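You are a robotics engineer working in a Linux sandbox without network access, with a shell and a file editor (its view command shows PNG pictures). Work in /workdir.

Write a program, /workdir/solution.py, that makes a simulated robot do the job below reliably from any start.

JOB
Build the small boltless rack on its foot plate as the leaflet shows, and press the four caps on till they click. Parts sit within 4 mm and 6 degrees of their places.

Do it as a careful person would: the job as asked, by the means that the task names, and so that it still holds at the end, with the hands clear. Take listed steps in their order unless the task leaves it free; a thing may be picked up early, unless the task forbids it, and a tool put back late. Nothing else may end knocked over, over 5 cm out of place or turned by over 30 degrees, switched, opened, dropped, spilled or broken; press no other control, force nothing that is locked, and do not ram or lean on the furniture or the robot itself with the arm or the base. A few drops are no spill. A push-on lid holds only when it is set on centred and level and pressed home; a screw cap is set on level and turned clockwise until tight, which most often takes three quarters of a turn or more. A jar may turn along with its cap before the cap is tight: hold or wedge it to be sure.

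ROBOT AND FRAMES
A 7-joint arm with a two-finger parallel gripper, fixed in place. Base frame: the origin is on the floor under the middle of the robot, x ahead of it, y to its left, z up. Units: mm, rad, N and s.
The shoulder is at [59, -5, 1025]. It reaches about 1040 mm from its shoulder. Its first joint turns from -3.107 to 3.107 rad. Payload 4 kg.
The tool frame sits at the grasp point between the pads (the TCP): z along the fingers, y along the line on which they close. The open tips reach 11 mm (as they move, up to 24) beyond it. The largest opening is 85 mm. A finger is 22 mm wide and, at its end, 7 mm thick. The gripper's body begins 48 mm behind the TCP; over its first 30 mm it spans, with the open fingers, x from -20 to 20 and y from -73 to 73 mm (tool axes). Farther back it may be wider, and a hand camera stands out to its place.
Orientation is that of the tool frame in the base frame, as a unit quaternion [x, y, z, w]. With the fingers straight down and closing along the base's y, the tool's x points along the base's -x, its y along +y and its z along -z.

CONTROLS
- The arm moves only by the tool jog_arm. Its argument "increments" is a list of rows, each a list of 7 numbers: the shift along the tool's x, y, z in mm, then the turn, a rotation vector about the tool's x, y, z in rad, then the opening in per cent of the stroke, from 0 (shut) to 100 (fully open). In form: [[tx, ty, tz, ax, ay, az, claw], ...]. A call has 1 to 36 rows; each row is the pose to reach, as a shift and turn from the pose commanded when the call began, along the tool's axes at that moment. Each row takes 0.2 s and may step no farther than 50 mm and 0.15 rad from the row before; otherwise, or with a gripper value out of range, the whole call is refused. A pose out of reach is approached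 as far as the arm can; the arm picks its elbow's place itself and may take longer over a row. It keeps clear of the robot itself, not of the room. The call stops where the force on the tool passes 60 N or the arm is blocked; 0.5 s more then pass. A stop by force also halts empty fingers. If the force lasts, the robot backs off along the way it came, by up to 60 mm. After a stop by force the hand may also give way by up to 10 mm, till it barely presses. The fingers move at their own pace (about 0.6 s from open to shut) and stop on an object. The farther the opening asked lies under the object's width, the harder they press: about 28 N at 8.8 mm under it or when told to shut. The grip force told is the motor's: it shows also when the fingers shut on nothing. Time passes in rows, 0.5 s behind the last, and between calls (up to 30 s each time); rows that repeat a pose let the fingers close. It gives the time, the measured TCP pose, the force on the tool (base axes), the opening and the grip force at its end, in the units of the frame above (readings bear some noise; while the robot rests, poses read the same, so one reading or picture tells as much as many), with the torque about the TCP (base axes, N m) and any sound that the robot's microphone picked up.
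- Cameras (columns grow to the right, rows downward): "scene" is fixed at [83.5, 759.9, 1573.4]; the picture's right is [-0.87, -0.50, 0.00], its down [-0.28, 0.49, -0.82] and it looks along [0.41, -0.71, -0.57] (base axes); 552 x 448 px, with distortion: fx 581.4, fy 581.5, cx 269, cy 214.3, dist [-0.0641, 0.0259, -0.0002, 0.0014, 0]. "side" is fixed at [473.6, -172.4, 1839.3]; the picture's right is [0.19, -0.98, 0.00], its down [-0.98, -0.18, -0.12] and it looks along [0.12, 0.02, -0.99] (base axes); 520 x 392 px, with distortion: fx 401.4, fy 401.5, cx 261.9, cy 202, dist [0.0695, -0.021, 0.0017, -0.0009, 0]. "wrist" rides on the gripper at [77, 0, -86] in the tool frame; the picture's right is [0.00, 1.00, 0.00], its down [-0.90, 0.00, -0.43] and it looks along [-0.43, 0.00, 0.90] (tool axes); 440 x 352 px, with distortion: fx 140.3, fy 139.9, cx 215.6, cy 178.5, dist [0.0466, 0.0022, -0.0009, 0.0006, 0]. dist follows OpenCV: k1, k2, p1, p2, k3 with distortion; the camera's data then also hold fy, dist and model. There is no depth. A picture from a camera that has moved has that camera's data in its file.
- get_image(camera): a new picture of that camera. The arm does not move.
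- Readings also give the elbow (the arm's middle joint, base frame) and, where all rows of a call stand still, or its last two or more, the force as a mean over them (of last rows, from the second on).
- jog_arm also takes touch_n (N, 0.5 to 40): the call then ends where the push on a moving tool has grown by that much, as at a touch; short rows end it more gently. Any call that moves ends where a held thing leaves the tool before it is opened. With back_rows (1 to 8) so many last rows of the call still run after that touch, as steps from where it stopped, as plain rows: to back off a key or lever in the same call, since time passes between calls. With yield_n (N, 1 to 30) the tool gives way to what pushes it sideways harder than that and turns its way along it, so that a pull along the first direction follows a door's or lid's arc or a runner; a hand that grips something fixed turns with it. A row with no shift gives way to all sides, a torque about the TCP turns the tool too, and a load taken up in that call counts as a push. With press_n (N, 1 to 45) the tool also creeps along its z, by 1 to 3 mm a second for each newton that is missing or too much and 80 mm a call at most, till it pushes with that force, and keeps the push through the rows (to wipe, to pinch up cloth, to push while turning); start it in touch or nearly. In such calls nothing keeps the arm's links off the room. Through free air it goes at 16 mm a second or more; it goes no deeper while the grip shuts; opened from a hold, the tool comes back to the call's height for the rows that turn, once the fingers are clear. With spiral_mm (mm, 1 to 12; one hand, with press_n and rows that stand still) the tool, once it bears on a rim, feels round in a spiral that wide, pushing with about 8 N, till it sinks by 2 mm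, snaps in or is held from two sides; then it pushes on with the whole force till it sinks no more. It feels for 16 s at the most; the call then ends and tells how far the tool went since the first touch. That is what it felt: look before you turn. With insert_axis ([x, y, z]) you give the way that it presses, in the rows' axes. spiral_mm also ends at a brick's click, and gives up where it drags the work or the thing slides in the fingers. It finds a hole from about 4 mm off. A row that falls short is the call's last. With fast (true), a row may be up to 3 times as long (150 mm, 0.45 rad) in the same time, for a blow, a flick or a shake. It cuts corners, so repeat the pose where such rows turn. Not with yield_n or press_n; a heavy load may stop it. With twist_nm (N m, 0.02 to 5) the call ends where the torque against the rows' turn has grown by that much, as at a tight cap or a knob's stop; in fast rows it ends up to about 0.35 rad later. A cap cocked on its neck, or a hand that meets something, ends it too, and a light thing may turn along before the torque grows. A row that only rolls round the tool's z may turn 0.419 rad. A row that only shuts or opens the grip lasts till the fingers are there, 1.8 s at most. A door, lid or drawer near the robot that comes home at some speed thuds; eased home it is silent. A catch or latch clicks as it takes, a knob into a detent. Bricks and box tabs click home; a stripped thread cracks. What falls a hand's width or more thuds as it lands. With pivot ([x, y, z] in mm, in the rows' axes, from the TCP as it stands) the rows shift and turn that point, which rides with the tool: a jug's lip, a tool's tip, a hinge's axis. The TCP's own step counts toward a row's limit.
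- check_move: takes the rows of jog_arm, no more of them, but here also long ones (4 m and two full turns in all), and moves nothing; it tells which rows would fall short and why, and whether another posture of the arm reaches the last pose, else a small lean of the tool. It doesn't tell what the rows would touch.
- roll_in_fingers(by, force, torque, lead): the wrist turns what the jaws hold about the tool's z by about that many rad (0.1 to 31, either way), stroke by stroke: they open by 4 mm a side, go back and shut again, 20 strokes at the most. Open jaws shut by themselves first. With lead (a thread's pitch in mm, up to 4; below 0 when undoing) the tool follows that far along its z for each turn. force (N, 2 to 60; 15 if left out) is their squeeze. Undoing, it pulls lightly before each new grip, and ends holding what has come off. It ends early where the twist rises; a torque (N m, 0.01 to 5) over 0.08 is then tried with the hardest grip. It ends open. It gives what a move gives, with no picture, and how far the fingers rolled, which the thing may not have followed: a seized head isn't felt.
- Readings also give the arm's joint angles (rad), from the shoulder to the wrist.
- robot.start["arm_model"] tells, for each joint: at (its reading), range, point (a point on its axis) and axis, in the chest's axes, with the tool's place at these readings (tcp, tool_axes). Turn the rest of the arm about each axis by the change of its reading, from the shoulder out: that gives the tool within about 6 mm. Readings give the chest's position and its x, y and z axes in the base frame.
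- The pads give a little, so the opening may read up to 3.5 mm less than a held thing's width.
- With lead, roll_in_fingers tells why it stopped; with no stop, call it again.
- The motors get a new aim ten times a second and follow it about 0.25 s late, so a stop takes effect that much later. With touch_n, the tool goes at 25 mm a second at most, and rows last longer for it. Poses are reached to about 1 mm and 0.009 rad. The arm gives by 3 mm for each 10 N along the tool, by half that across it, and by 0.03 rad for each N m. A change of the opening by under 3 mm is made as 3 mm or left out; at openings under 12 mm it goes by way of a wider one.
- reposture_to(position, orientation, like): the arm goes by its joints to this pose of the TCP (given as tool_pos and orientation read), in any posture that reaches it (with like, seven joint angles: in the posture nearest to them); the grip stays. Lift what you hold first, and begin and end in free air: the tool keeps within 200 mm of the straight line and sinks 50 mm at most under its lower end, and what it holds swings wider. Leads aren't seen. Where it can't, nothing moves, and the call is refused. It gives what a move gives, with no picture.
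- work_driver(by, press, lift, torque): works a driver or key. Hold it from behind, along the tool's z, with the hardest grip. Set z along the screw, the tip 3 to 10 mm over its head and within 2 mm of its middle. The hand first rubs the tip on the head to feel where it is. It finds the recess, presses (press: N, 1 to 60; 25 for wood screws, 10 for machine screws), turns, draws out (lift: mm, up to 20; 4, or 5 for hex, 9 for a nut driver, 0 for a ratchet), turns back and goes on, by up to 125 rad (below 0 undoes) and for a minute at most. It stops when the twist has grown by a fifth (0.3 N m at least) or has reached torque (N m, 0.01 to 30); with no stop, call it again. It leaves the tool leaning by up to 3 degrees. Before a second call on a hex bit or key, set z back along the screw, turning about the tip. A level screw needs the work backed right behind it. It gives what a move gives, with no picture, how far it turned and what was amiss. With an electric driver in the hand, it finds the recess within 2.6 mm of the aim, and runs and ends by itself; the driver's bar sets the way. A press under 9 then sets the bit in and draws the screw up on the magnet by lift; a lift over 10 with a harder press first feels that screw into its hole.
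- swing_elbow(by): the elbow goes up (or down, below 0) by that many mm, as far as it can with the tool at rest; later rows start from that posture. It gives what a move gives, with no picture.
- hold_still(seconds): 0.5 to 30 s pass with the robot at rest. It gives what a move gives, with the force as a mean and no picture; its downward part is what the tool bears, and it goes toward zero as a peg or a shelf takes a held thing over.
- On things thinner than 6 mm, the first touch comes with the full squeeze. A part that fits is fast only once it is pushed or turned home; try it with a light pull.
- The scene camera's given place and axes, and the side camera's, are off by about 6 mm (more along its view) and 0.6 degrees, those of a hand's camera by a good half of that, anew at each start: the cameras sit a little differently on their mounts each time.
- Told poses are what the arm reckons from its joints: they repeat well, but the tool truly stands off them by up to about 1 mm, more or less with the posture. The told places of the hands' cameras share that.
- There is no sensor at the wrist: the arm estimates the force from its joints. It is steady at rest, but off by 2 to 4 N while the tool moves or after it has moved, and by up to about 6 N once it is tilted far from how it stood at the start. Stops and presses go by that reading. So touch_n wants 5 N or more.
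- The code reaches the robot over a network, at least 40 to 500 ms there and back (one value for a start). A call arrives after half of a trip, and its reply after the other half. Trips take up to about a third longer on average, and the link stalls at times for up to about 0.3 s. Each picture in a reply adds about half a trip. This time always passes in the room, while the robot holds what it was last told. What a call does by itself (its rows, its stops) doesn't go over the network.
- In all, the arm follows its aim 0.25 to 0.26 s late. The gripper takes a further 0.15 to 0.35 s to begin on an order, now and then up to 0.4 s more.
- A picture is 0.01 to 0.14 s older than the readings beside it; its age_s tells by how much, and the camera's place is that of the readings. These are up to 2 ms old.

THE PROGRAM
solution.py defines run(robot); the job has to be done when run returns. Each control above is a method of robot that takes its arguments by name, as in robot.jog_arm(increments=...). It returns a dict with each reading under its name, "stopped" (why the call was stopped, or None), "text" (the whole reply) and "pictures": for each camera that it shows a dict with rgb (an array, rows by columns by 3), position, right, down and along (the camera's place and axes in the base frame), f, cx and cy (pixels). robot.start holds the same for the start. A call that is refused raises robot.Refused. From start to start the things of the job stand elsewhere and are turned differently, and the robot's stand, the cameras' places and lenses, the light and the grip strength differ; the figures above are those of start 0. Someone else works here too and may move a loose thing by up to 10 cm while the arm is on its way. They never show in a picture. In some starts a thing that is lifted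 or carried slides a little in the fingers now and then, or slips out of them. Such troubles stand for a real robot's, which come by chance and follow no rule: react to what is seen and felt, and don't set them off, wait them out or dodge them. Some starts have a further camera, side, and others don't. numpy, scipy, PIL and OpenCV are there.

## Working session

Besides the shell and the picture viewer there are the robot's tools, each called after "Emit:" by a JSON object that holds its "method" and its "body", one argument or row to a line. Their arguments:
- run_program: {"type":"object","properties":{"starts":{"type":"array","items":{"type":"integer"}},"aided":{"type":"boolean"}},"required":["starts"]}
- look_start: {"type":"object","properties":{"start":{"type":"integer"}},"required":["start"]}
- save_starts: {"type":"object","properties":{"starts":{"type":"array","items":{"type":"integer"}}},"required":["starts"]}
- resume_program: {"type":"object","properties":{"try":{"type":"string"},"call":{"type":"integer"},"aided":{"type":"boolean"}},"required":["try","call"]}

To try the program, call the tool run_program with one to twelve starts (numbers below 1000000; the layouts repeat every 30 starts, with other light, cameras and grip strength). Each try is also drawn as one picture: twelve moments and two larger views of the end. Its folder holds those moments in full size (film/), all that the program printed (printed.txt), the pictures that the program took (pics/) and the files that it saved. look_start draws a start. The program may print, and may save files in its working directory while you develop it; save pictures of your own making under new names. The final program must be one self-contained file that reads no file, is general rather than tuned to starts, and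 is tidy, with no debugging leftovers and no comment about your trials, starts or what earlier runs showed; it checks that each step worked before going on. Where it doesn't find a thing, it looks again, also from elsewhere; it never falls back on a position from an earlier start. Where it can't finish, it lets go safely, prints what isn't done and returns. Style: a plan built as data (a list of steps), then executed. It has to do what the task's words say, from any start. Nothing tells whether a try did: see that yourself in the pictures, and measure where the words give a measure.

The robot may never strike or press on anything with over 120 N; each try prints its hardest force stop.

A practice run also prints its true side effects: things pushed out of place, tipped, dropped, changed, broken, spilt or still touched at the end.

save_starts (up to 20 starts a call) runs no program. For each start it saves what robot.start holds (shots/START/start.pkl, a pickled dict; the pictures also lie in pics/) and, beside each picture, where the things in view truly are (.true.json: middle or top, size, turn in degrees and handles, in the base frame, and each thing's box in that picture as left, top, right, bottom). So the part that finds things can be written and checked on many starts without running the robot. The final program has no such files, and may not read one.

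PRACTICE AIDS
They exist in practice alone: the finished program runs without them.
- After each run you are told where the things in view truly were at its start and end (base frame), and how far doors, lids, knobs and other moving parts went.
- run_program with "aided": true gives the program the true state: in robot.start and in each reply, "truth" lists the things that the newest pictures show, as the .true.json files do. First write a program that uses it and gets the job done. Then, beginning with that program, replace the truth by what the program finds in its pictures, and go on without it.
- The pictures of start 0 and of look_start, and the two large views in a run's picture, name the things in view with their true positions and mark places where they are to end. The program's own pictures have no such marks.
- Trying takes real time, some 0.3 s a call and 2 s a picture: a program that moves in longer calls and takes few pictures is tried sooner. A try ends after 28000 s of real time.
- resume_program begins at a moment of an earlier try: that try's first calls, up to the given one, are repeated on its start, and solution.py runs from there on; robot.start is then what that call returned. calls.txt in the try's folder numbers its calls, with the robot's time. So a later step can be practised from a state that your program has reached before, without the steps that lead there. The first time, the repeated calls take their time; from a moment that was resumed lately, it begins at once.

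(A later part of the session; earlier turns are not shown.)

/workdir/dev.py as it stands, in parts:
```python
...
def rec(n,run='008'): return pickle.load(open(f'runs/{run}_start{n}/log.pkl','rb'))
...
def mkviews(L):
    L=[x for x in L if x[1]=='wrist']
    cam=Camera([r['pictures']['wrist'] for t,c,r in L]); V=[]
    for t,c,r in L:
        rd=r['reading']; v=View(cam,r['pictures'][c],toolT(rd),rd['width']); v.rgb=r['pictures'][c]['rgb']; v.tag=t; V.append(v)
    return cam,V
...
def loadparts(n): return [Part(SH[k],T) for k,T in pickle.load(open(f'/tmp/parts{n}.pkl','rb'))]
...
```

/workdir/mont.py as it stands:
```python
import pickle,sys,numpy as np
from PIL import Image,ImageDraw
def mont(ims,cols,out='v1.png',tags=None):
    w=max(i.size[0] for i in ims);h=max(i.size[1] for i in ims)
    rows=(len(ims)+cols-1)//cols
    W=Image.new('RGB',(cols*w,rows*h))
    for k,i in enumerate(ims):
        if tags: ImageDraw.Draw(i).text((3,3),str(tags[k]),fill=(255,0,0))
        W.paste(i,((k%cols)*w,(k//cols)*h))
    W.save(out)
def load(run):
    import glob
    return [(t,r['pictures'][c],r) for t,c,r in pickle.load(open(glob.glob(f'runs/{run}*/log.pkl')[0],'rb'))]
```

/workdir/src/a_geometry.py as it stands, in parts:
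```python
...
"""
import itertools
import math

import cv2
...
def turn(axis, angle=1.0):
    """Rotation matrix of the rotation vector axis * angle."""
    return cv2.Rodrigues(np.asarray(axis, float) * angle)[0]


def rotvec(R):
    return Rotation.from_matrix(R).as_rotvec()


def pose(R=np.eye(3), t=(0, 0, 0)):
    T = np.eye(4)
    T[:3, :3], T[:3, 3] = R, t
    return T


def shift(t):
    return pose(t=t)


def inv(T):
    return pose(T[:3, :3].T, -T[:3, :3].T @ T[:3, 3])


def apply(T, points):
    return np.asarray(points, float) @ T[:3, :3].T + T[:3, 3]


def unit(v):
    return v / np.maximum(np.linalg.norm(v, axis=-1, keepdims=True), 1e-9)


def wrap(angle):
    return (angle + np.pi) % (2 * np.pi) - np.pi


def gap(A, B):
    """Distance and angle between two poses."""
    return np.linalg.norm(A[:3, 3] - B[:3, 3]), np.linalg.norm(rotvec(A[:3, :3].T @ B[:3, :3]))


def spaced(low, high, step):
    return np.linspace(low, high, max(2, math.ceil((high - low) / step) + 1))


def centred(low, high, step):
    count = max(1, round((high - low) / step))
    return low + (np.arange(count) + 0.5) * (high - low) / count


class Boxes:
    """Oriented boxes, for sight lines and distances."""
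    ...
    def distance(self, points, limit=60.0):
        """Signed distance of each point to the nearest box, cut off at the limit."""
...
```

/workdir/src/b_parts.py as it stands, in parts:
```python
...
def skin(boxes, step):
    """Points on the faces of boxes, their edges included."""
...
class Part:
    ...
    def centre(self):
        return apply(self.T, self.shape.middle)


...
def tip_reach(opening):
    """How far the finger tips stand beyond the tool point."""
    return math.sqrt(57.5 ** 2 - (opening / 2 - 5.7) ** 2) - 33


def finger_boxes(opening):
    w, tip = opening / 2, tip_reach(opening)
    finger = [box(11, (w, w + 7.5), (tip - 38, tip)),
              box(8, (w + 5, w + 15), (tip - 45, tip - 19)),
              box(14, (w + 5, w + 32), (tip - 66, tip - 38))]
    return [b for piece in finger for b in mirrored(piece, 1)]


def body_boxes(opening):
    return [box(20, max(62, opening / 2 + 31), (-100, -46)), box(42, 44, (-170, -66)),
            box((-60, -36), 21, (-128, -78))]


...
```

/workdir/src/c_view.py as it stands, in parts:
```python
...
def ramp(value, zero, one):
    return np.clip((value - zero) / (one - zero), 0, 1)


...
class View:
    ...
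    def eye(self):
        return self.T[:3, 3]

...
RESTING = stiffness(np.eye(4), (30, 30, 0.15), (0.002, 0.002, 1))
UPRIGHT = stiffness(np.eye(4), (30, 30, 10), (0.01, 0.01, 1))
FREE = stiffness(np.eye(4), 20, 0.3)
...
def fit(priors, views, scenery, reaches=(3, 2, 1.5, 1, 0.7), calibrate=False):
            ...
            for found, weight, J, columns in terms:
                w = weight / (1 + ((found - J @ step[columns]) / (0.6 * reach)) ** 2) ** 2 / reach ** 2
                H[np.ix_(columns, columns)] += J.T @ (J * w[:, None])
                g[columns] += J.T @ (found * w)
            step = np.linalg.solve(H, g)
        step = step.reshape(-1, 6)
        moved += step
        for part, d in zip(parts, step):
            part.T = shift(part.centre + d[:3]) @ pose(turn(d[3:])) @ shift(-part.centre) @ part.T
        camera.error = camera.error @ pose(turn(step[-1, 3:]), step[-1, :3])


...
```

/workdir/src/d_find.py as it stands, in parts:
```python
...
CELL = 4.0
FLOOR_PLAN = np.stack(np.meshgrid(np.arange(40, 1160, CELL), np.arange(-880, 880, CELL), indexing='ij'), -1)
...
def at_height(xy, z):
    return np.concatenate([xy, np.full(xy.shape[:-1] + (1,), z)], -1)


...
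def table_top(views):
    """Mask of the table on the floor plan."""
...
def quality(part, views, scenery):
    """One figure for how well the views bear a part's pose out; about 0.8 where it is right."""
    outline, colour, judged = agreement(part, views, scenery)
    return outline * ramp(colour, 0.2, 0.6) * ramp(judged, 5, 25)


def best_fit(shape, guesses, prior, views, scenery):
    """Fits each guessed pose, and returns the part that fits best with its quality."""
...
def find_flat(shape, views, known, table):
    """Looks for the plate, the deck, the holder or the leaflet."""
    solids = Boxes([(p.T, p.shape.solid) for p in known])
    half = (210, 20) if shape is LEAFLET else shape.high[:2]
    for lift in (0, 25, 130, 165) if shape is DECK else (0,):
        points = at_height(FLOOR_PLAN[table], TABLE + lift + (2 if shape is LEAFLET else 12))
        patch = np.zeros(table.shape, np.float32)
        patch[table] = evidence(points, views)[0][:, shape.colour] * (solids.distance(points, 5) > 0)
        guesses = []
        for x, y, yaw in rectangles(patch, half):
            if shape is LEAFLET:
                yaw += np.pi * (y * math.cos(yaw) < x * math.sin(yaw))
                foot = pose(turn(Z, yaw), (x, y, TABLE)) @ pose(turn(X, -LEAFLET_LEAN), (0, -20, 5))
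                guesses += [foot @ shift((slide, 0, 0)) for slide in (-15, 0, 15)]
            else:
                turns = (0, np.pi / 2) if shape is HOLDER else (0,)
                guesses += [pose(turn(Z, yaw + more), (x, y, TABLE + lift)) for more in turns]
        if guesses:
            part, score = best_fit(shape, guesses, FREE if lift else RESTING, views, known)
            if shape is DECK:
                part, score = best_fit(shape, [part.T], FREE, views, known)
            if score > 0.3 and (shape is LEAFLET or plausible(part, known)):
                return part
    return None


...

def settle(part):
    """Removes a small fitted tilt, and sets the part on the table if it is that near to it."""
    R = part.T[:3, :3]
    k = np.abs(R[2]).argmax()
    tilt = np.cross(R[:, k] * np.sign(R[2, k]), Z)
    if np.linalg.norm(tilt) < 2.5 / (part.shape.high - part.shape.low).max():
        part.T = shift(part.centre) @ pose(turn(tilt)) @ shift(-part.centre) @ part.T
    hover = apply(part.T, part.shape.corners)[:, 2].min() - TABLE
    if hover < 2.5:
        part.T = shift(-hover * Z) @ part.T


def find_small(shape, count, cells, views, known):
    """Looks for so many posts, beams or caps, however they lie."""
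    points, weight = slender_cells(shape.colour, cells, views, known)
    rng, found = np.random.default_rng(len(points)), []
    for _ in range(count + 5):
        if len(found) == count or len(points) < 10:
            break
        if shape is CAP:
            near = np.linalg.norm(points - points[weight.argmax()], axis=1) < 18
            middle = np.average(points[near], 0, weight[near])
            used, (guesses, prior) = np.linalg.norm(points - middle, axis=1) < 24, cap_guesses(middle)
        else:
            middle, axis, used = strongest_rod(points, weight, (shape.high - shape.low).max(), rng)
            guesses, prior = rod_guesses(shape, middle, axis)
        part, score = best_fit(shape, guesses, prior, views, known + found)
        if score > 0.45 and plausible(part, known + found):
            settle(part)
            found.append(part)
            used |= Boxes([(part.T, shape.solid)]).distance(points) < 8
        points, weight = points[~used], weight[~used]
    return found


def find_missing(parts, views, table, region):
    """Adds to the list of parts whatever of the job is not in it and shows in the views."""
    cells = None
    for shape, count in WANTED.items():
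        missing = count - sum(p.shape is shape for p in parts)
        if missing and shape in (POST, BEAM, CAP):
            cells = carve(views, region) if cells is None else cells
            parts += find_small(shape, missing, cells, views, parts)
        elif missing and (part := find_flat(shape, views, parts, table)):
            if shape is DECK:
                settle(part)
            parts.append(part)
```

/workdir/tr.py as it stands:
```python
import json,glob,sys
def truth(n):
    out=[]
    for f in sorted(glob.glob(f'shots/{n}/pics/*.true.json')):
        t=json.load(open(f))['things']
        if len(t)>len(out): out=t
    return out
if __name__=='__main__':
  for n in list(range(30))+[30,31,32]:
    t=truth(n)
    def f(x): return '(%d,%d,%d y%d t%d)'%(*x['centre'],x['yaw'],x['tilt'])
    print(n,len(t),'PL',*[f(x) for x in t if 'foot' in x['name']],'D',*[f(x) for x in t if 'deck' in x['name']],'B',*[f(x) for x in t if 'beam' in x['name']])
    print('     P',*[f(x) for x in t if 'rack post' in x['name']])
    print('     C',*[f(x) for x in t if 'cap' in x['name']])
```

```bash
cd /workdir && python - <<'EOF'
s=open('src/d_find.py').read()
a=s.index('def settle'); b=s.index('def find_small')
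s=s[:a]+'''def settle(part, views, scenery):
    """Sets a part level, and down on the table if that is near, unless the views speak against it."""
    R = part.T[:3, :3]
    k = np.abs(R[2]).argmax()
    level = shift(part.centre) @ pose(turn(np.cross(R[:, k] * np.sign(R[2, k]), Z))) @ shift(-part.centre) @ part.T
    level = shift(part.centre) @ pose(turn(np.cross(level[:3, k] * np.sign(R[2, k]), Z))) @ shift(-part.centre) @ level
    hover = apply(level, part.shape.corners)[:, 2].min() - TABLE
    if abs(R[2, k]) < 0.97 or hover < -4.5 and part.shape is POST and k != 2:
        return
    trials = [(shift(-hover * Z) @ level, RESTING)] if hover < 7 else [(level, UPRIGHT)]
    for T, prior in trials:
        trial, score = best_fit(part.shape, [T], prior, views, scenery)
        if score > quality(part, views, scenery) - 0.04:
            part.T = trial.T


'''+s[b:]
s=s.replace("""    trials = [(shift(-hover * Z) @ level, RESTING)] if hover < 7 else [(level, UPRIGHT)]
    for T, prior in trials:
        trial, score = best_fit(part.shape, [T], prior, views, scenery)
        if score > quality(part, views, scenery) - 0.04:
            part.T = trial.T
""","""    T, prior = (shift(-hover * Z) @ level, RESTING) if hover < 7 else (level, UPRIGHT)
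    trial, score = best_fit(part.shape, [T], prior, views, scenery)
    if score > quality(part, views, scenery) - 0.04:
        part.T = trial.T
""")
s=s.replace("""    level = shift(part.centre) @ pose(turn(np.cross(R[:, k] * np.sign(R[2, k]), Z))) @ shift(-part.centre) @ part.T
    level = shift(part.centre) @ pose(turn(np.cross(level[:3, k] * np.sign(R[2, k]), Z))) @ shift(-part.centre) @ level
""","""    level = about(part.centre, aligning(R[:, k] * np.sign(R[2, k]), Z)) @ part.T
""")
s=s.replace("            settle(part)\n            found.append","            settle(part, views, known + found)\n            found.append")
s=s.replace("""            if shape is DECK:
                settle(part)
            parts.append(part)""","""            parts.append(part)""")
s=s.replace("""            if shape is DECK:
                part, score = best_fit(shape, [part.T], FREE, views, known)
""","""            if shape is DECK:
                tilted, better = best_fit(shape, [part.T], FREE, views, known)
                part, score = (tilted, better) if better > score + 0.08 else (part, score)
""")
open('src/d_find.py','w').write(s)
s=open('src/a_geometry.py').read()
s=s.replace('''def wrap(''','''def about(point, R):
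    """The motion that turns things by R about a point."""
    return pose(R, point - R @ point)


def aligning(a, b):
    """The least rotation that takes direction a to direction b."""
    axis = np.cross(a, b)
    return turn(unit(axis), math.atan2(np.linalg.norm(axis), a @ b))


def wrap(''')
open('src/a_geometry.py','w').write(s)
s=open('src/c_view.py').read()
s=s.replace("part.T = shift(part.centre + d[:3]) @ pose(turn(d[3:])) @ shift(-part.centre) @ part.T","part.T = shift(d[:3]) @ about(part.centre, turn(d[3:])) @ part.T")
open('src/c_view.py','w').write(s)
s=open('src/a_geometry.py').read()
s=s.replace("import itertools\nimport math\n","import functools\nimport itertools\nimport math\nfrom collections import namedtuple\n")
open('src/a_geometry.py','w').write(s)
EOF
cat > src/e_plan.py <<'EOF'
# ---------------------------------------------------------------- grips and paths

UPPER_ARM, FOREARM, HAND_LENGTH = 420.8, 314.4, 309.5
CAMERA_PLACE = np.array([77.0, 0, -86])
FACING_OUT = np.diag([1.0, -1, -1])
MAX_LEAN = 1.17
METRIC = np.array([600, 1, 1, 250, 250, 200])

Grips = namedtuple('Grips', 'G width contact cost')
Move = namedtuple('Move', 'part G width contact roll opening rise goal final')


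@functools.cache
def hand_points(opening):
    """Points on the hand at an opening, and the room that each should keep."""
    fingers = finger_boxes(opening)
    groups = [(skin(fingers[:4], 7.5), 0), (skin(fingers[4:], 14), 2),
              (skin(body_boxes(opening) + CAMERA_BOXES, 18), 4)]
    return np.concatenate([p for p, _ in groups]), np.concatenate([np.full(len(p), r) for p, r in groups])


def each(Ts, points):
    """The points in each of a stack of frames."""
    return np.einsum('nij,pj->npi', Ts[:, :3, :3], points) + Ts[:, None, :3, 3]


def raised(Ts, height):
    Ts = np.array(Ts)
    Ts[..., 2, 3] += height
    return Ts


@functools.cache
def grips(shape):
    """All the tool poses, in a shape's frame, in which the pads can hold it."""
    places = {
        POST: [(0, 20, (0, 0, z)) for z in (148, 136, 80, 50)] + [(1, 20, (0, 0, z)) for z in (148, 136, 115, 80, 50)],
        BEAM: [(axis, width, (x, 0, 12)) for axis, width in ((1, 12), (2, 24)) for x in (0, -30, 30, -60, 60)],
        DECK: [(0, 3, (x, y, 24)) for x in (0, -85.3, 85.3) for y in (0, -20, 20, -38, 38)],
        CAP: [(axis, 27, (0, 0, 8.5)) for axis in (0, 1)]}[shape]
    depths = {POST: (2, 8, 16), BEAM: (0, 4, 9), DECK: (0, 5, 10), CAP: (-3, 0, 3, 5.5)}[shape]
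    solid, body = Boxes([(np.eye(4), shape.solid)]), Boxes([(np.eye(4), shape.boxes if shape is DECK else shape.solid)])
    pad = np.array([(x, 0, -z) for x in centred(-11, 11, 2.2) for z in centred(0, 37, 2.2)])
    rows = []
    for (axis, width, contact), sign, depth in itertools.product(places, (1, -1), depths):
        closing, first = sign * np.eye(3)[axis], np.eye(3)[(axis + 1) % 3]
        tip = tip_reach(width)
        along = np.array([turn(closing, angle) @ first for angle in np.arange(32) * np.pi / 16])
        G = np.array([pose(np.c_[np.cross(closing, z), closing, z], contact - z * (tip - depth)) for z in along])
        free = solid.distance(each(G, hand_points(width + 2)[0]), 5).min(1) > 0.5
        area = (body.distance(each(G, pad + tip * Z), 1) < 0).sum(1) * 2.2 ** 2
        rows += [(g, width, contact, 200 / a) for g, a in zip(G[free], area[free]) if a > 110]
    return Grips(*(np.array(column, float) for column in zip(*rows)))


def resting_poses(shape):
    """The ways in which a shape can be set down on the table to be gripped anew, each with a cost."""
    lies = {POST: [(np.eye(3), 0), (turn(X, np.pi / 2), 1)],
            BEAM: [(np.eye(3), 0), (turn(X, np.pi / 2), 1), (turn(X, -np.pi / 2), 1)],
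            DECK: [(np.eye(3), 0)],
            CAP: [(np.eye(3), 0), (turn(X, np.pi / 2), 1), (turn(Y, np.pi / 2), 1)]}[shape]
    poses = []
    for (R, cost), yaw in itertools.product(lies, np.arange(12) * np.pi / 6):
        T = pose(turn(Z, yaw) @ R) @ shift(-shape.middle)
        poses.append((raised(T, TABLE - apply(T, shape.corners)[:, 2].min()), cost))
    return poses


class Planner:
    """Chooses grips and paths that the arm can reach and that keep clear of the parts."""

    def __init__(self, shoulder, parts):
        self.shoulder, self.parts = shoulder, parts

    def posture(self, Ts):
        """Joint angles with the elbow up, the distance of the wrist, and the places of elbow and wrist."""
        wrist = Ts[:, :3, 3] - HAND_LENGTH * Ts[:, :3, 2]
        w = wrist - self.shoulder
        span = np.linalg.norm(w, axis=1)
        q1 = np.arctan2(w[:, 1], w[:, 0])
        q4 = np.arccos(np.clip((span ** 2 - UPPER_ARM ** 2 - FOREARM ** 2) / (2 * UPPER_ARM * FOREARM), -1, 1))
        q2 = np.arccos(w[:, 2] / span) - np.arctan2(FOREARM * np.sin(q4), UPPER_ARM + FOREARM * np.cos(q4))
        zero = np.zeros_like(q1)
        out, left = np.c_[np.cos(q1), np.sin(q1), zero], np.c_[-np.sin(q1), np.cos(q1), zero]
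        forearm = out * np.sin(q2 + q4)[:, None] + Z * np.cos(q2 + q4)[:, None]
        M = np.stack([np.cross(left, forearm), left, forearm], 1) @ Ts[:, :3, :3] * (-1, -1, 1)
        q = np.c_[q1, q2, zero, q4, -np.arctan2(M[:, 1, 2], M[:, 0, 2]), np.arccos(np.clip(M[:, 2, 2], -1, 1)),
                  -np.arctan2(M[:, 2, 1], -M[:, 2, 0])]
        return q, span, wrist - FOREARM * forearm, wrist

    def strain(self, Ts):
        """How awkward tool poses are for the arm; infinite where it cannot safely take them."""
        q, span, _, _ = self.posture(Ts)
        q = np.c_[q[:, :4], np.abs(q[:, 4:])]
        lean = np.arccos(np.clip(-Ts[:, 2, 2], -1, 1))
        cost = (2 * ramp(span, 680, 728) ** 2 + ramp(q[:, 1], 0.3, 0.1) + ramp(q[:, 5], 0.7, 0.3)
                + ramp(q[:, 5], 1.7, 1.95) + 0.1 * q[:, 6] + ramp(q[:, 6], 2.1, 2.8) + ramp(q[:, 4], 1.0, 2.0))
        able = ((span < 728) & (q[:, 1] > 0.02) & (q[:, 3] < 2.4) & (q[:, 4] < 2.0) & (q[:, 5] > 0.28)
                & (q[:, 5] < 1.95) & (q[:, 6] < 2.8) & (lean < MAX_LEAN))
        return np.where(able, cost + 0.8 * lean ** 2, np.inf)

    def room(self, *left_out):
        return Boxes([(p.T, p.shape.solid) for p in self.parts if p not in left_out])

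    def clearance(self, Ts, opening, room, load=None):
        """Least distance of hand, arm and load (points in the tool frame) from the room and the table."""
        points, keep = hand_points(round(opening))
        if load is not None:
            points, keep = np.r_[points, load], np.r_[keep, np.zeros(len(load))]
        points = each(Ts, points)
        hand = (np.minimum(room.distance(points, 30), points[..., 2] - TABLE + 0.5) - keep).min(1)
        _, _, elbow, wrist = self.posture(Ts)
        links = np.concatenate([each(Ts, -np.outer(spaced(190, HAND_LENGTH, 30), Z)), np.stack(
            [wrist + (elbow - wrist) * share for share in np.linspace(0.1, 0.7, 7)], 1)], 1)
        return np.minimum(hand, np.minimum(room.distance(links, 90), links[..., 2] - TABLE).min(1) - 60)

    def coordinates(self, T):
        """Bearing, radius, height, two angles of lean and the roll of a tool pose."""
        p = T[:3, 3] - self.shoulder
        bearing = math.atan2(p[1], p[0])
        R = turn(Z, -bearing) @ T[:3, :3]
        lean = aligning(-Z, R[:, 2])
        upright = lean.T @ R
        return np.r_[bearing, math.hypot(*p[:2]), T[2, 3], rotvec(lean)[:2], math.atan2(upright[1, 0], upright[0, 0])]

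    def poses(self, coordinates):
        bearing, radius, height, lean_x, lean_y, roll = np.atleast_2d(coordinates).T
        R = (Rotation.from_rotvec(np.outer(bearing, Z)) * Rotation.from_rotvec(np.c_[lean_x, lean_y, 0 * roll])
             * Rotation.from_rotvec(np.outer(roll, Z)))
        Ts = np.tile(np.eye(4), (len(roll), 1, 1))
        Ts[:, :3, :3] = R.as_matrix() @ FACING_OUT
        Ts[:, :3, 3] = np.c_[self.shoulder[:2] + radius[:, None] * np.c_[np.cos(bearing), np.sin(bearing)], height]
        return Ts

    def route(self, start, goal, opening, room, load=None):
        """Corners (as coordinates) of a short free path between two tool poses, or None."""
        a, b = self.coordinates(start), self.coordinates(goal)
        at_a, at_b = self.clearance(np.array([start, goal]), opening, room, load)

        def length(p, q):
            return np.linalg.norm((q - p) * METRIC, axis=-1)

        def allowed(path):
            Ts, from_a, from_b = self.poses(path), length(path, a), length(path, b)
            good = np.isfinite(self.strain(Ts)) | (np.minimum(from_a, from_b) < 30)
            need = np.minimum(18, np.minimum(at_a + 0.15 * from_a, at_b + 0.15 * from_b)) - 1
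            good[good] = self.clearance(Ts[good], opening, room, load) > need[good]
            return good

        def free(p, q):
            path = np.linspace(p, q, math.ceil(length(p, q) / 14) + 1)
            Ts = self.poses(path)
            smooth = np.abs(np.diff(self.posture(Ts)[0][:, 6])).max(initial=0) < 1
            return smooth and allowed(path[::4]).all() and allowed(path).all()

        def vias(end):
            options = np.array([[end[0], end[1] - pull, end[2] + rise, *turned]
                                for rise in (30, 70, 120, 180, 240, 310) for pull in (0, 60, 140, 240)
                                for turned in (end[3:], (0, -0.4, end[5] / 2), (0, -0.8, end[5] / 2))])
            return np.r_[[end], options[allowed(options)]]

        outs, ins = vias(a), vias(b)
        out_free = functools.cache(lambda i: i == 0 or free(a, outs[i]))
        in_free = functools.cache(lambda j: j == 0 or free(ins[j], b))
        cost = length(outs, a)[:, None] + length(outs[:, None], ins[None]) + length(ins, b)[None]
        cost += 0.5 * (outs[:, None, 2] + ins[None, :, 2])
        tries = 0
        for i, j in zip(*np.unravel_index(np.argsort(cost, None), cost.shape)):
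            if out_free(i) and in_free(j):
                if free(outs[i], ins[j]):
                    return [a] + [outs[i]] * int(i > 0) + [ins[j]] * int(j > 0) + [b]
                tries += 1
                if tries > 700:
                    break
        return None

    @staticmethod
    def rise(shape, T, tool):
        """How far the open hand must go up from its grip to be well clear of the part."""
        return max(45.0, apply(T, shape.corners)[:, 2].max() - tool[2, 3] + 50)

    def approachable(self, part, T, tool, width, slacks, least_rise=0.0):
        """The widest opening with which the hand can come down on a part at pose T, or None."""
        rise = max(least_rise, self.rise(part.shape, T, tool))
        column = np.array([raised(tool, h) for h in spaced(0, rise, 12)])
        if not np.isfinite(self.strain(column)).all():
            return None
        room = self.room(part)
        if self.clearance(column[:1], width, room)[0] < 1.5:
            return None
        itself = Boxes([(T, part.shape.solid)])
        for slack in slacks:
            opening = max(13, width + 2 * slack)
            if self.clearance(column, opening, room).min() > 1.5 and \
                    itself.distance(each(column[2:], hand_points(round(opening))[0]), 5).min() > 1:
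                return opening
        return None

    def liftable(self, part):
        """Whether nothing lies on a part."""
        room, points = self.room(part), apply(part.T, part.shape.points)
        return all(room.distance(points + h * Z, 5).min() > -3 for h in (8, 16, 24, 32))

    def holding_cost(self, shape, T, g):
        """Cost of each grip for a part at pose T: the arm's strain and the leverage of the weight."""
        lever = np.linalg.norm(((g.contact - shape.middle) @ T[:3, :3].T)[:, :2], axis=1)
        return self.strain(T @ g.G) + lever / 70

    def pick_costs(self, part):
        """Cost of each grip, and its best roll: a hand that is rolled a little reaches farther."""
        g = grips(part.shape)
        costs, rolls = [], []
        for angle in (0, -0.08, 0.08, -0.16, 0.16):
            R = Rotation.from_rotvec(g.G[:, :3, 0] * angle).as_matrix()
            roll = np.tile(np.eye(4), (len(R), 1, 1))
            roll[:, :3, :3], roll[:, :3, 3] = R, g.contact - np.einsum('nij,nj->ni', R, g.contact)
            rolled = g._replace(G=roll @ g.G)
            above = self.strain(raised(part.T @ rolled.G, 50))
            costs.append(self.holding_cost(part.shape, part.T, rolled) + 0.3 * above + 3 * (angle != 0) + 15 * abs(angle))
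            rolls.append(roll)
        best = np.argmin(costs, 0)
        return np.min(costs, 0) + g.cost, np.array(rolls)[best, np.arange(len(best))]

    def place_costs(self, shape, goal, hover):
        """Cost of each grip at a goal; the camera should see the foot of a post."""
        g = grips(shape)
        cost = self.holding_cost(shape, goal, g) + 0.3 * self.strain(raised(goal @ g.G, hover))
        if shape is POST:
            offset = (g.G[:, :3, :3] @ CAMERA_PLACE + g.G[:, :3, 3])[:, :2]
            cost += 2 * ramp((offset * unit(g.G[:, :2, 0])).sum(1), 70, 10) + (148 - g.contact[:, 2]) / 60
        return cost

    def options(self, part, goals, hover, final):
        """Yields (cost, move) for ways to bring a part to one of the goals, each given as (pose, cost)."""
        g = grips(part.shape)
        pick, rolls = self.pick_costs(part)
        costs = np.array([pick + extra + (self.place_costs(part.shape, goal, hover) if final else
                                          self.holding_cost(part.shape, goal, g)) for goal, extra in goals])
        opening = functools.cache(lambda k: self.approachable(
            part, part.T, part.T @ rolls[k] @ g.G[k], g.width[k], (11, 7, 4)))
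        order = np.argsort(costs, None)[:min(1500, np.isfinite(costs).sum())]
        for i, k in zip(*np.unravel_index(order, costs.shape)):
            goal = goals[i][0]
            if opening(k) and self.approachable(part, goal, goal @ g.G[k], g.width[k], (3.5,), hover):
                tool = part.T @ rolls[k] @ g.G[k]
                yield costs[i, k], Move(part, g.G[k], g.width[k], g.contact[k], rolls[k], opening(k),
                                        self.rise(part.shape, part.T, tool), goal, final)

    def connected(self, options, hover):
        """The first of the options whose part can also be carried from where it is to its goal."""
        for cost, move in itertools.islice(options, 12):
            part = move.part
            start, end = raised(part.T @ move.roll @ move.G, 30), raised(move.goal @ move.G, hover)
            if self.route(start, end, move.width, self.room(part), apply(inv(move.G), part.shape.points)):
                return cost, move
        return np.inf, None

    def free_spots(self, part, table, count=5):
        """Places on the table with most room round them, well within reach."""
        inland = ndimage.distance_transform_edt(table)[::5, ::5] * CELL
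        xy = FLOOR_PLAN[::5, ::5]
        radius = np.linalg.norm(xy - self.shoulder[:2], axis=2)
        room = self.room(part)
        space = np.min([room.distance(at_height(xy, TABLE + z), 170) for z in (10, 60)], 0)
        size = np.linalg.norm(part.shape.high[:2])
        score = np.minimum(np.minimum(space, 1.5 * inland - 30), 130 + size) - 0.25 * np.abs(radius - 540)
        score -= 0.04 * np.linalg.norm(xy - part.centre[:2], axis=2)
        spots = []
        for _ in range(count):
            spots.append(xy[np.unravel_index(score.argmax(), score.shape)])
            score[np.linalg.norm(xy - spots[-1], axis=2) < 90] = -np.inf
        return spots

    def stopovers(self, part, goals, hover, table):
        """Resting poses on the table, each with the cost of going on from there to a goal."""
        shape, g = part.shape, grips(part.shape)
        room, tips = self.room(part), np.array([(x, 0, 24) for x in (-11, 11)])
        onward = np.min([self.place_costs(shape, goal, hover) + extra for goal, extra in goals], 0) + g.cost
        stops = [(shift((*spot, 0)) @ T, cost) for spot in self.free_spots(part, table) for T, cost in resting_poses(shape)]
        stops = [(T, cost) for T, cost in stops if room.distance(apply(T, shape.points)).min() > 25]
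        if not stops:
            return []
        hold = np.array([np.where(each(T @ g.G, tips)[..., 2].min(1) > TABLE + 1, self.holding_cost(shape, T, g), np.inf)
                         + cost / 2 for T, cost in stops])
        rest = (hold + onward).min(1)
        rest = np.minimum(rest, (hold + (hold + rest[:, None]).min(0) + g.cost).min(1) + 5)
        return [(T, cost + more) for (T, cost), more in zip(stops, rest) if np.isfinite(more)]

    def choose(self, parts, goals, hover, table):
        """The best next move to bring one of the parts to a goal, by way of the table if need be."""
        parts = [p for p in parts if self.liftable(p)] or parts
        best = min((self.connected(self.options(p, goals, hover, True), hover) for p in parts),
                   key=lambda option: option[0], default=(np.inf, None))
        for part in parts if best[0] > 8 else ():
            stops = self.stopovers(part, goals, hover, table)
            cost, move = self.connected(self.options(part, stops, 20, False), 20) if stops else (np.inf, None)
            best = min(best, (cost + 2, move), key=lambda option: option[0])
        return best[1]


EOF
cat > tplan.py <<'EOF'
exec(open('/workdir/dev.py').read())
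from tr import truth
for s in (POST,BEAM,DECK,CAP): t=time.time(); print(s.name,len(grips(s).G),'%.1f'%(time.time()-t),end='; ')
print(len(hand_points(20)[0]))
def goalsfor(shape,T):
    out=[]
    for k in range(4 if shape is CAP else 2):
        S=pose(turn(Z,k*np.pi/(2 if shape is CAP else 1)))
        for r in ((0,-.08,.08,-.16,.16,-.24,.24) if shape is BEAM else (0,)): out.append((T@S@about(np.array([0,0,10.]),turn(X,r)),2*(r!=0)+12*abs(r)))
    return out
for n in map(int,sys.argv[1:]):
    parts=loadparts(n); cam,V=mkviews(rec(n)); table=table_top(V); pl=Planner(np.array([60,0,1024.8]),parts)
    plate=[p for p in parts if p.shape is PLATE][0]; done=set()
    cs=sorted([(i,j) for i in (-1,1) for j in (-1,1)],key=lambda c:-np.linalg.norm(apply(plate.T,(120*c[0],60*c[1],0))[:2]-(60,0)))
    steps=[(POST,(120*i,60*j,12),42) for i,j in cs]+[(BEAM,(0,60*j,12+114-14.4),66) for j in (cs[0][1],-cs[0][1])]+[(DECK,(0,0,12+123.6-8),53)]+[(CAP,(120*i,60*j,12+146),24) for i,j in cs]
    out=[];t0=time.time()
    for shape,at,hover in steps:
        for k in range(4):
            t=time.time(); m=pl.choose([p for p in parts if p.shape is shape and p not in done],goalsfor(shape,plate.T@shift(at)),hover,table)
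            if m is None: out.append(shape.name+' NONE'); break
            a=m.part.T@m.roll@m.G; b=m.goal@m.G
            out.append('%s%s %d/%d%s%s q7 %.1f/%.1f'%(shape.name[0].upper(),'' if m.final else '~',np.degrees(np.arccos(-a[2,2].clip(-1,1))),np.degrees(np.arccos(-b[2,2].clip(-1,1))),' roll' if gap(m.roll,np.eye(4))[1]>.01 else '',' groll%.2f'%np.arccos(m.goal[2,2]) if m.final and m.goal[2,2]<.999 else '',*pl.posture(np.array([a,b]))[0][:,6])+(' %.0fs'%(time.time()-t) if time.time()-t>4 else ''))
            m.part.T=m.goal if not m.final else plate.T@shift(at)
            if m.final: done.add(m.part); break
    print(n,'%.0fs'%(time.time()-t0),' | '.join(out))
EOF
(python tplan.py 0 2 3 5 12 14 > /tmp/o1 2>&1 & python tplan.py 17 22 25 26 27 28 > /tmp/o2 2>&1; wait); cat /tmp/o1 /tmp/o2
```

```text
post 1276 0.5; beam 1608 0.5; deck 990 0.9; cap 512 0.1; 736
0 6s P 11/11 q7 -0.7/0.3 | P 11/11 q7 -1.0/-0.1 | P 0/0 q7 1.2/0.3 | P 33/33 q7 -2.3/1.0 | B 11/11 q7 -1.0/-1.6 | B 22/22 q7 1.6/-1.1 | D 22/22 q7 0.7/-0.0 | C 11/11 q7 -2.2/0.3 | C 11/11 q7 -1.3/-0.1 | C 0/0 q7 0.8/0.3 | C 33/33 q7 -0.7/2.0
2 4s P 0/0 q7 0.0/0.8 | P 0/0 q7 0.4/-0.6 | P 11/11 q7 -0.1/0.7 | P 29/56 q7 2.6/0.3 | B 2/0 q7 -0.8/-0.9 | B 3/0 q7 -0.8/-0.7 | D 11/11 q7 1.4/0.8 | C 0/0 q7 -0.6/-0.7 | C 0/0 q7 -1.2/-0.6 | C 11/11 q7 -0.5/0.7 | C 22/22 q7 0.5/-1.7
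3 6s P 0/0 q7 -0.4/0.2 | P 0/0 q7 1.0/-0.2 | P 11/11 q7 -2.1/-1.1 | P 11/11 q7 -1.7/-0.2 | B 3/0 q7 -0.6/-1.5 | B 2/0 q7 -0.9/-1.5 | D 10/11 q7 -1.4/0.2 | C 0/0 q7 -0.7/0.2 | C 0/0 q7 -1.0/-0.2 | C 11/11 q7 0.5/0.2 | C 11/11 q7 0.4/-0.3
5 5s P 0/0 q7 0.5/0.4 | P 0/0 q7 1.4/-0.0 | P 0/0 q7 0.1/-1.0 | P~ 22/22 q7 -1.5/-1.0 | P~ 33/56 q7 -2.1/0.6 | P 11/11 q7 -1.3/-0.0 | B 1/0 q7 -0.7/-1.4 | B 2/0 q7 -0.8/-1.3 | D 11/11 q7 0.8/0.4 | C 0/0 q7 -0.1/0.4 | C 0/0 q7 -0.4/-0.0 | C 0/0 q7 -0.6/0.6 | C 22/22 q7 -2.2/-0.0
12 4s P 0/0 q7 -0.3/0.3 | P 0/0 q7 -0.2/-0.1 | post NONE | post NONE | B 3/0 q7 -0.6/-1.4 | B 7/0 q7 -0.5/-1.4 | D 21/22 q7 1.6/-0.0 | C 0/0 q7 0.1/0.3 | C 0/0 q7 -0.4/-0.1 | C 11/11 q7 0.6/0.6 | C 11/11 q7 0.5/-0.1
14 11s P 11/11 q7 -0.8/0.3 | P 11/11 q7 0.2/0.1 | P 0/0 q7 0.6/0.4 | P 0/0 q7 -1.2/0.1 | B 3/0 q7 -0.6/0.3 | B 2/0 q7 -0.8/0.1 | D 12/11 roll q7 1.5/1.6 | C 22/22 q7 -0.9/0.4 | C 22/22 q7 -2.0/0.2 | C 11/11 q7 0.3/0.3 | C 11/11 q7 1.2/0.1
post 1276 0.5; beam 1608 0.5; deck 990 0.9; cap 512 0.2; 736
17 4s P 11/11 q7 -0.6/0.3 | P 11/11 q7 1.7/0.1 | P 33/56 q7 -1.9/0.6 | post NONE | B 1/0 q7 -0.5/0.3 | B 2/0 q7 0.6/0.1 | D 30/33 q7 0.7/-1.9 | C 11/11 q7 1.8/0.3 | C 22/22 q7 1.0/0.2 | C 11/11 q7 0.1/0.3 | C 11/11 q7 0.2/0.1
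22 10s P 33/33 q7 -0.6/-2.7 | P 22/22 q7 -1.6/-0.1 | P 11/11 q7 0.9/0.3 | P~ 33/56 q7 -0.8/-2.1 | P 0/0 q7 -1.2/-0.1 | beam NONE | B 5/0 q7 -0.8/-1.5 | D 24/22 roll q7 1.5/-0.0 6s | C 33/33 q7 -2.1/0.5 | C 22/22 q7 -0.2/-0.1 | C 11/11 q7 1.2/0.3 | C 0/0 q7 -0.2/-0.1
25 4s P 22/22 q7 -0.0/2.0 | P 0/0 q7 -0.5/0.5 | P 11/11 q7 -0.4/1.2 | P 28/56 roll q7 2.1/-0.3 | B 4/0 q7 -0.3/0.8 | B 6/0 q7 -0.7/0.7 | D 32/33 q7 -0.3/-1.7 | C 22/22 q7 -0.0/2.0 | C 0/0 q7 0.7/0.5 | C 11/11 q7 -0.1/-0.5 | C 11/11 q7 0.4/-0.6
26 5s P 0/0 q7 -0.8/0.3 | P 0/0 q7 -0.9/-0.1 | P 0/0 q7 -0.4/-1.2 | P 11/11 q7 0.2/1.3 | B 1/0 q7 -0.8/-1.4 | B 11/11 q7 -0.3/-1.7 | D 24/22 roll q7 1.3/0.0 | C 0/0 q7 -0.6/0.3 | C 11/11 q7 0.0/1.4 | C 11/11 q7 0.6/0.3 | C 44/44 q7 0.0/2.3
27 4s P 22/22 q7 0.2/-2.5 | P 11/11 q7 0.1/0.2 | P 22/22 q7 -0.3/-1.3 | post NONE | B 22/24 groll0.16 q7 -0.6/1.6 | B 11/11 q7 -1.2/-1.3 | D 23/22 q7 -0.8/0.8 | C 33/33 q7 2.1/0.8 | C 11/11 q7 1.3/0.2 | C 11/11 q7 1.5/0.6 | C 0/0 q7 0.3/0.2
28 6s P 0/0 q7 0.2/0.5 | P 0/0 q7 -0.0/-1.5 | P 11/11 q7 -0.4/-0.8 | P 11/11 q7 1.8/-1.1 | B 2/0 q7 -0.5/-1.2 | B 4/0 q7 -0.7/-1.1 | D 10/11 q7 1.0/0.3 | C 0/0 q7 -0.1/0.5 | C 0/0 q7 0.2/0.1 | C 11/11 q7 -1.5/0.5 | C 34/33 roll q7 1.5/-0.8
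```

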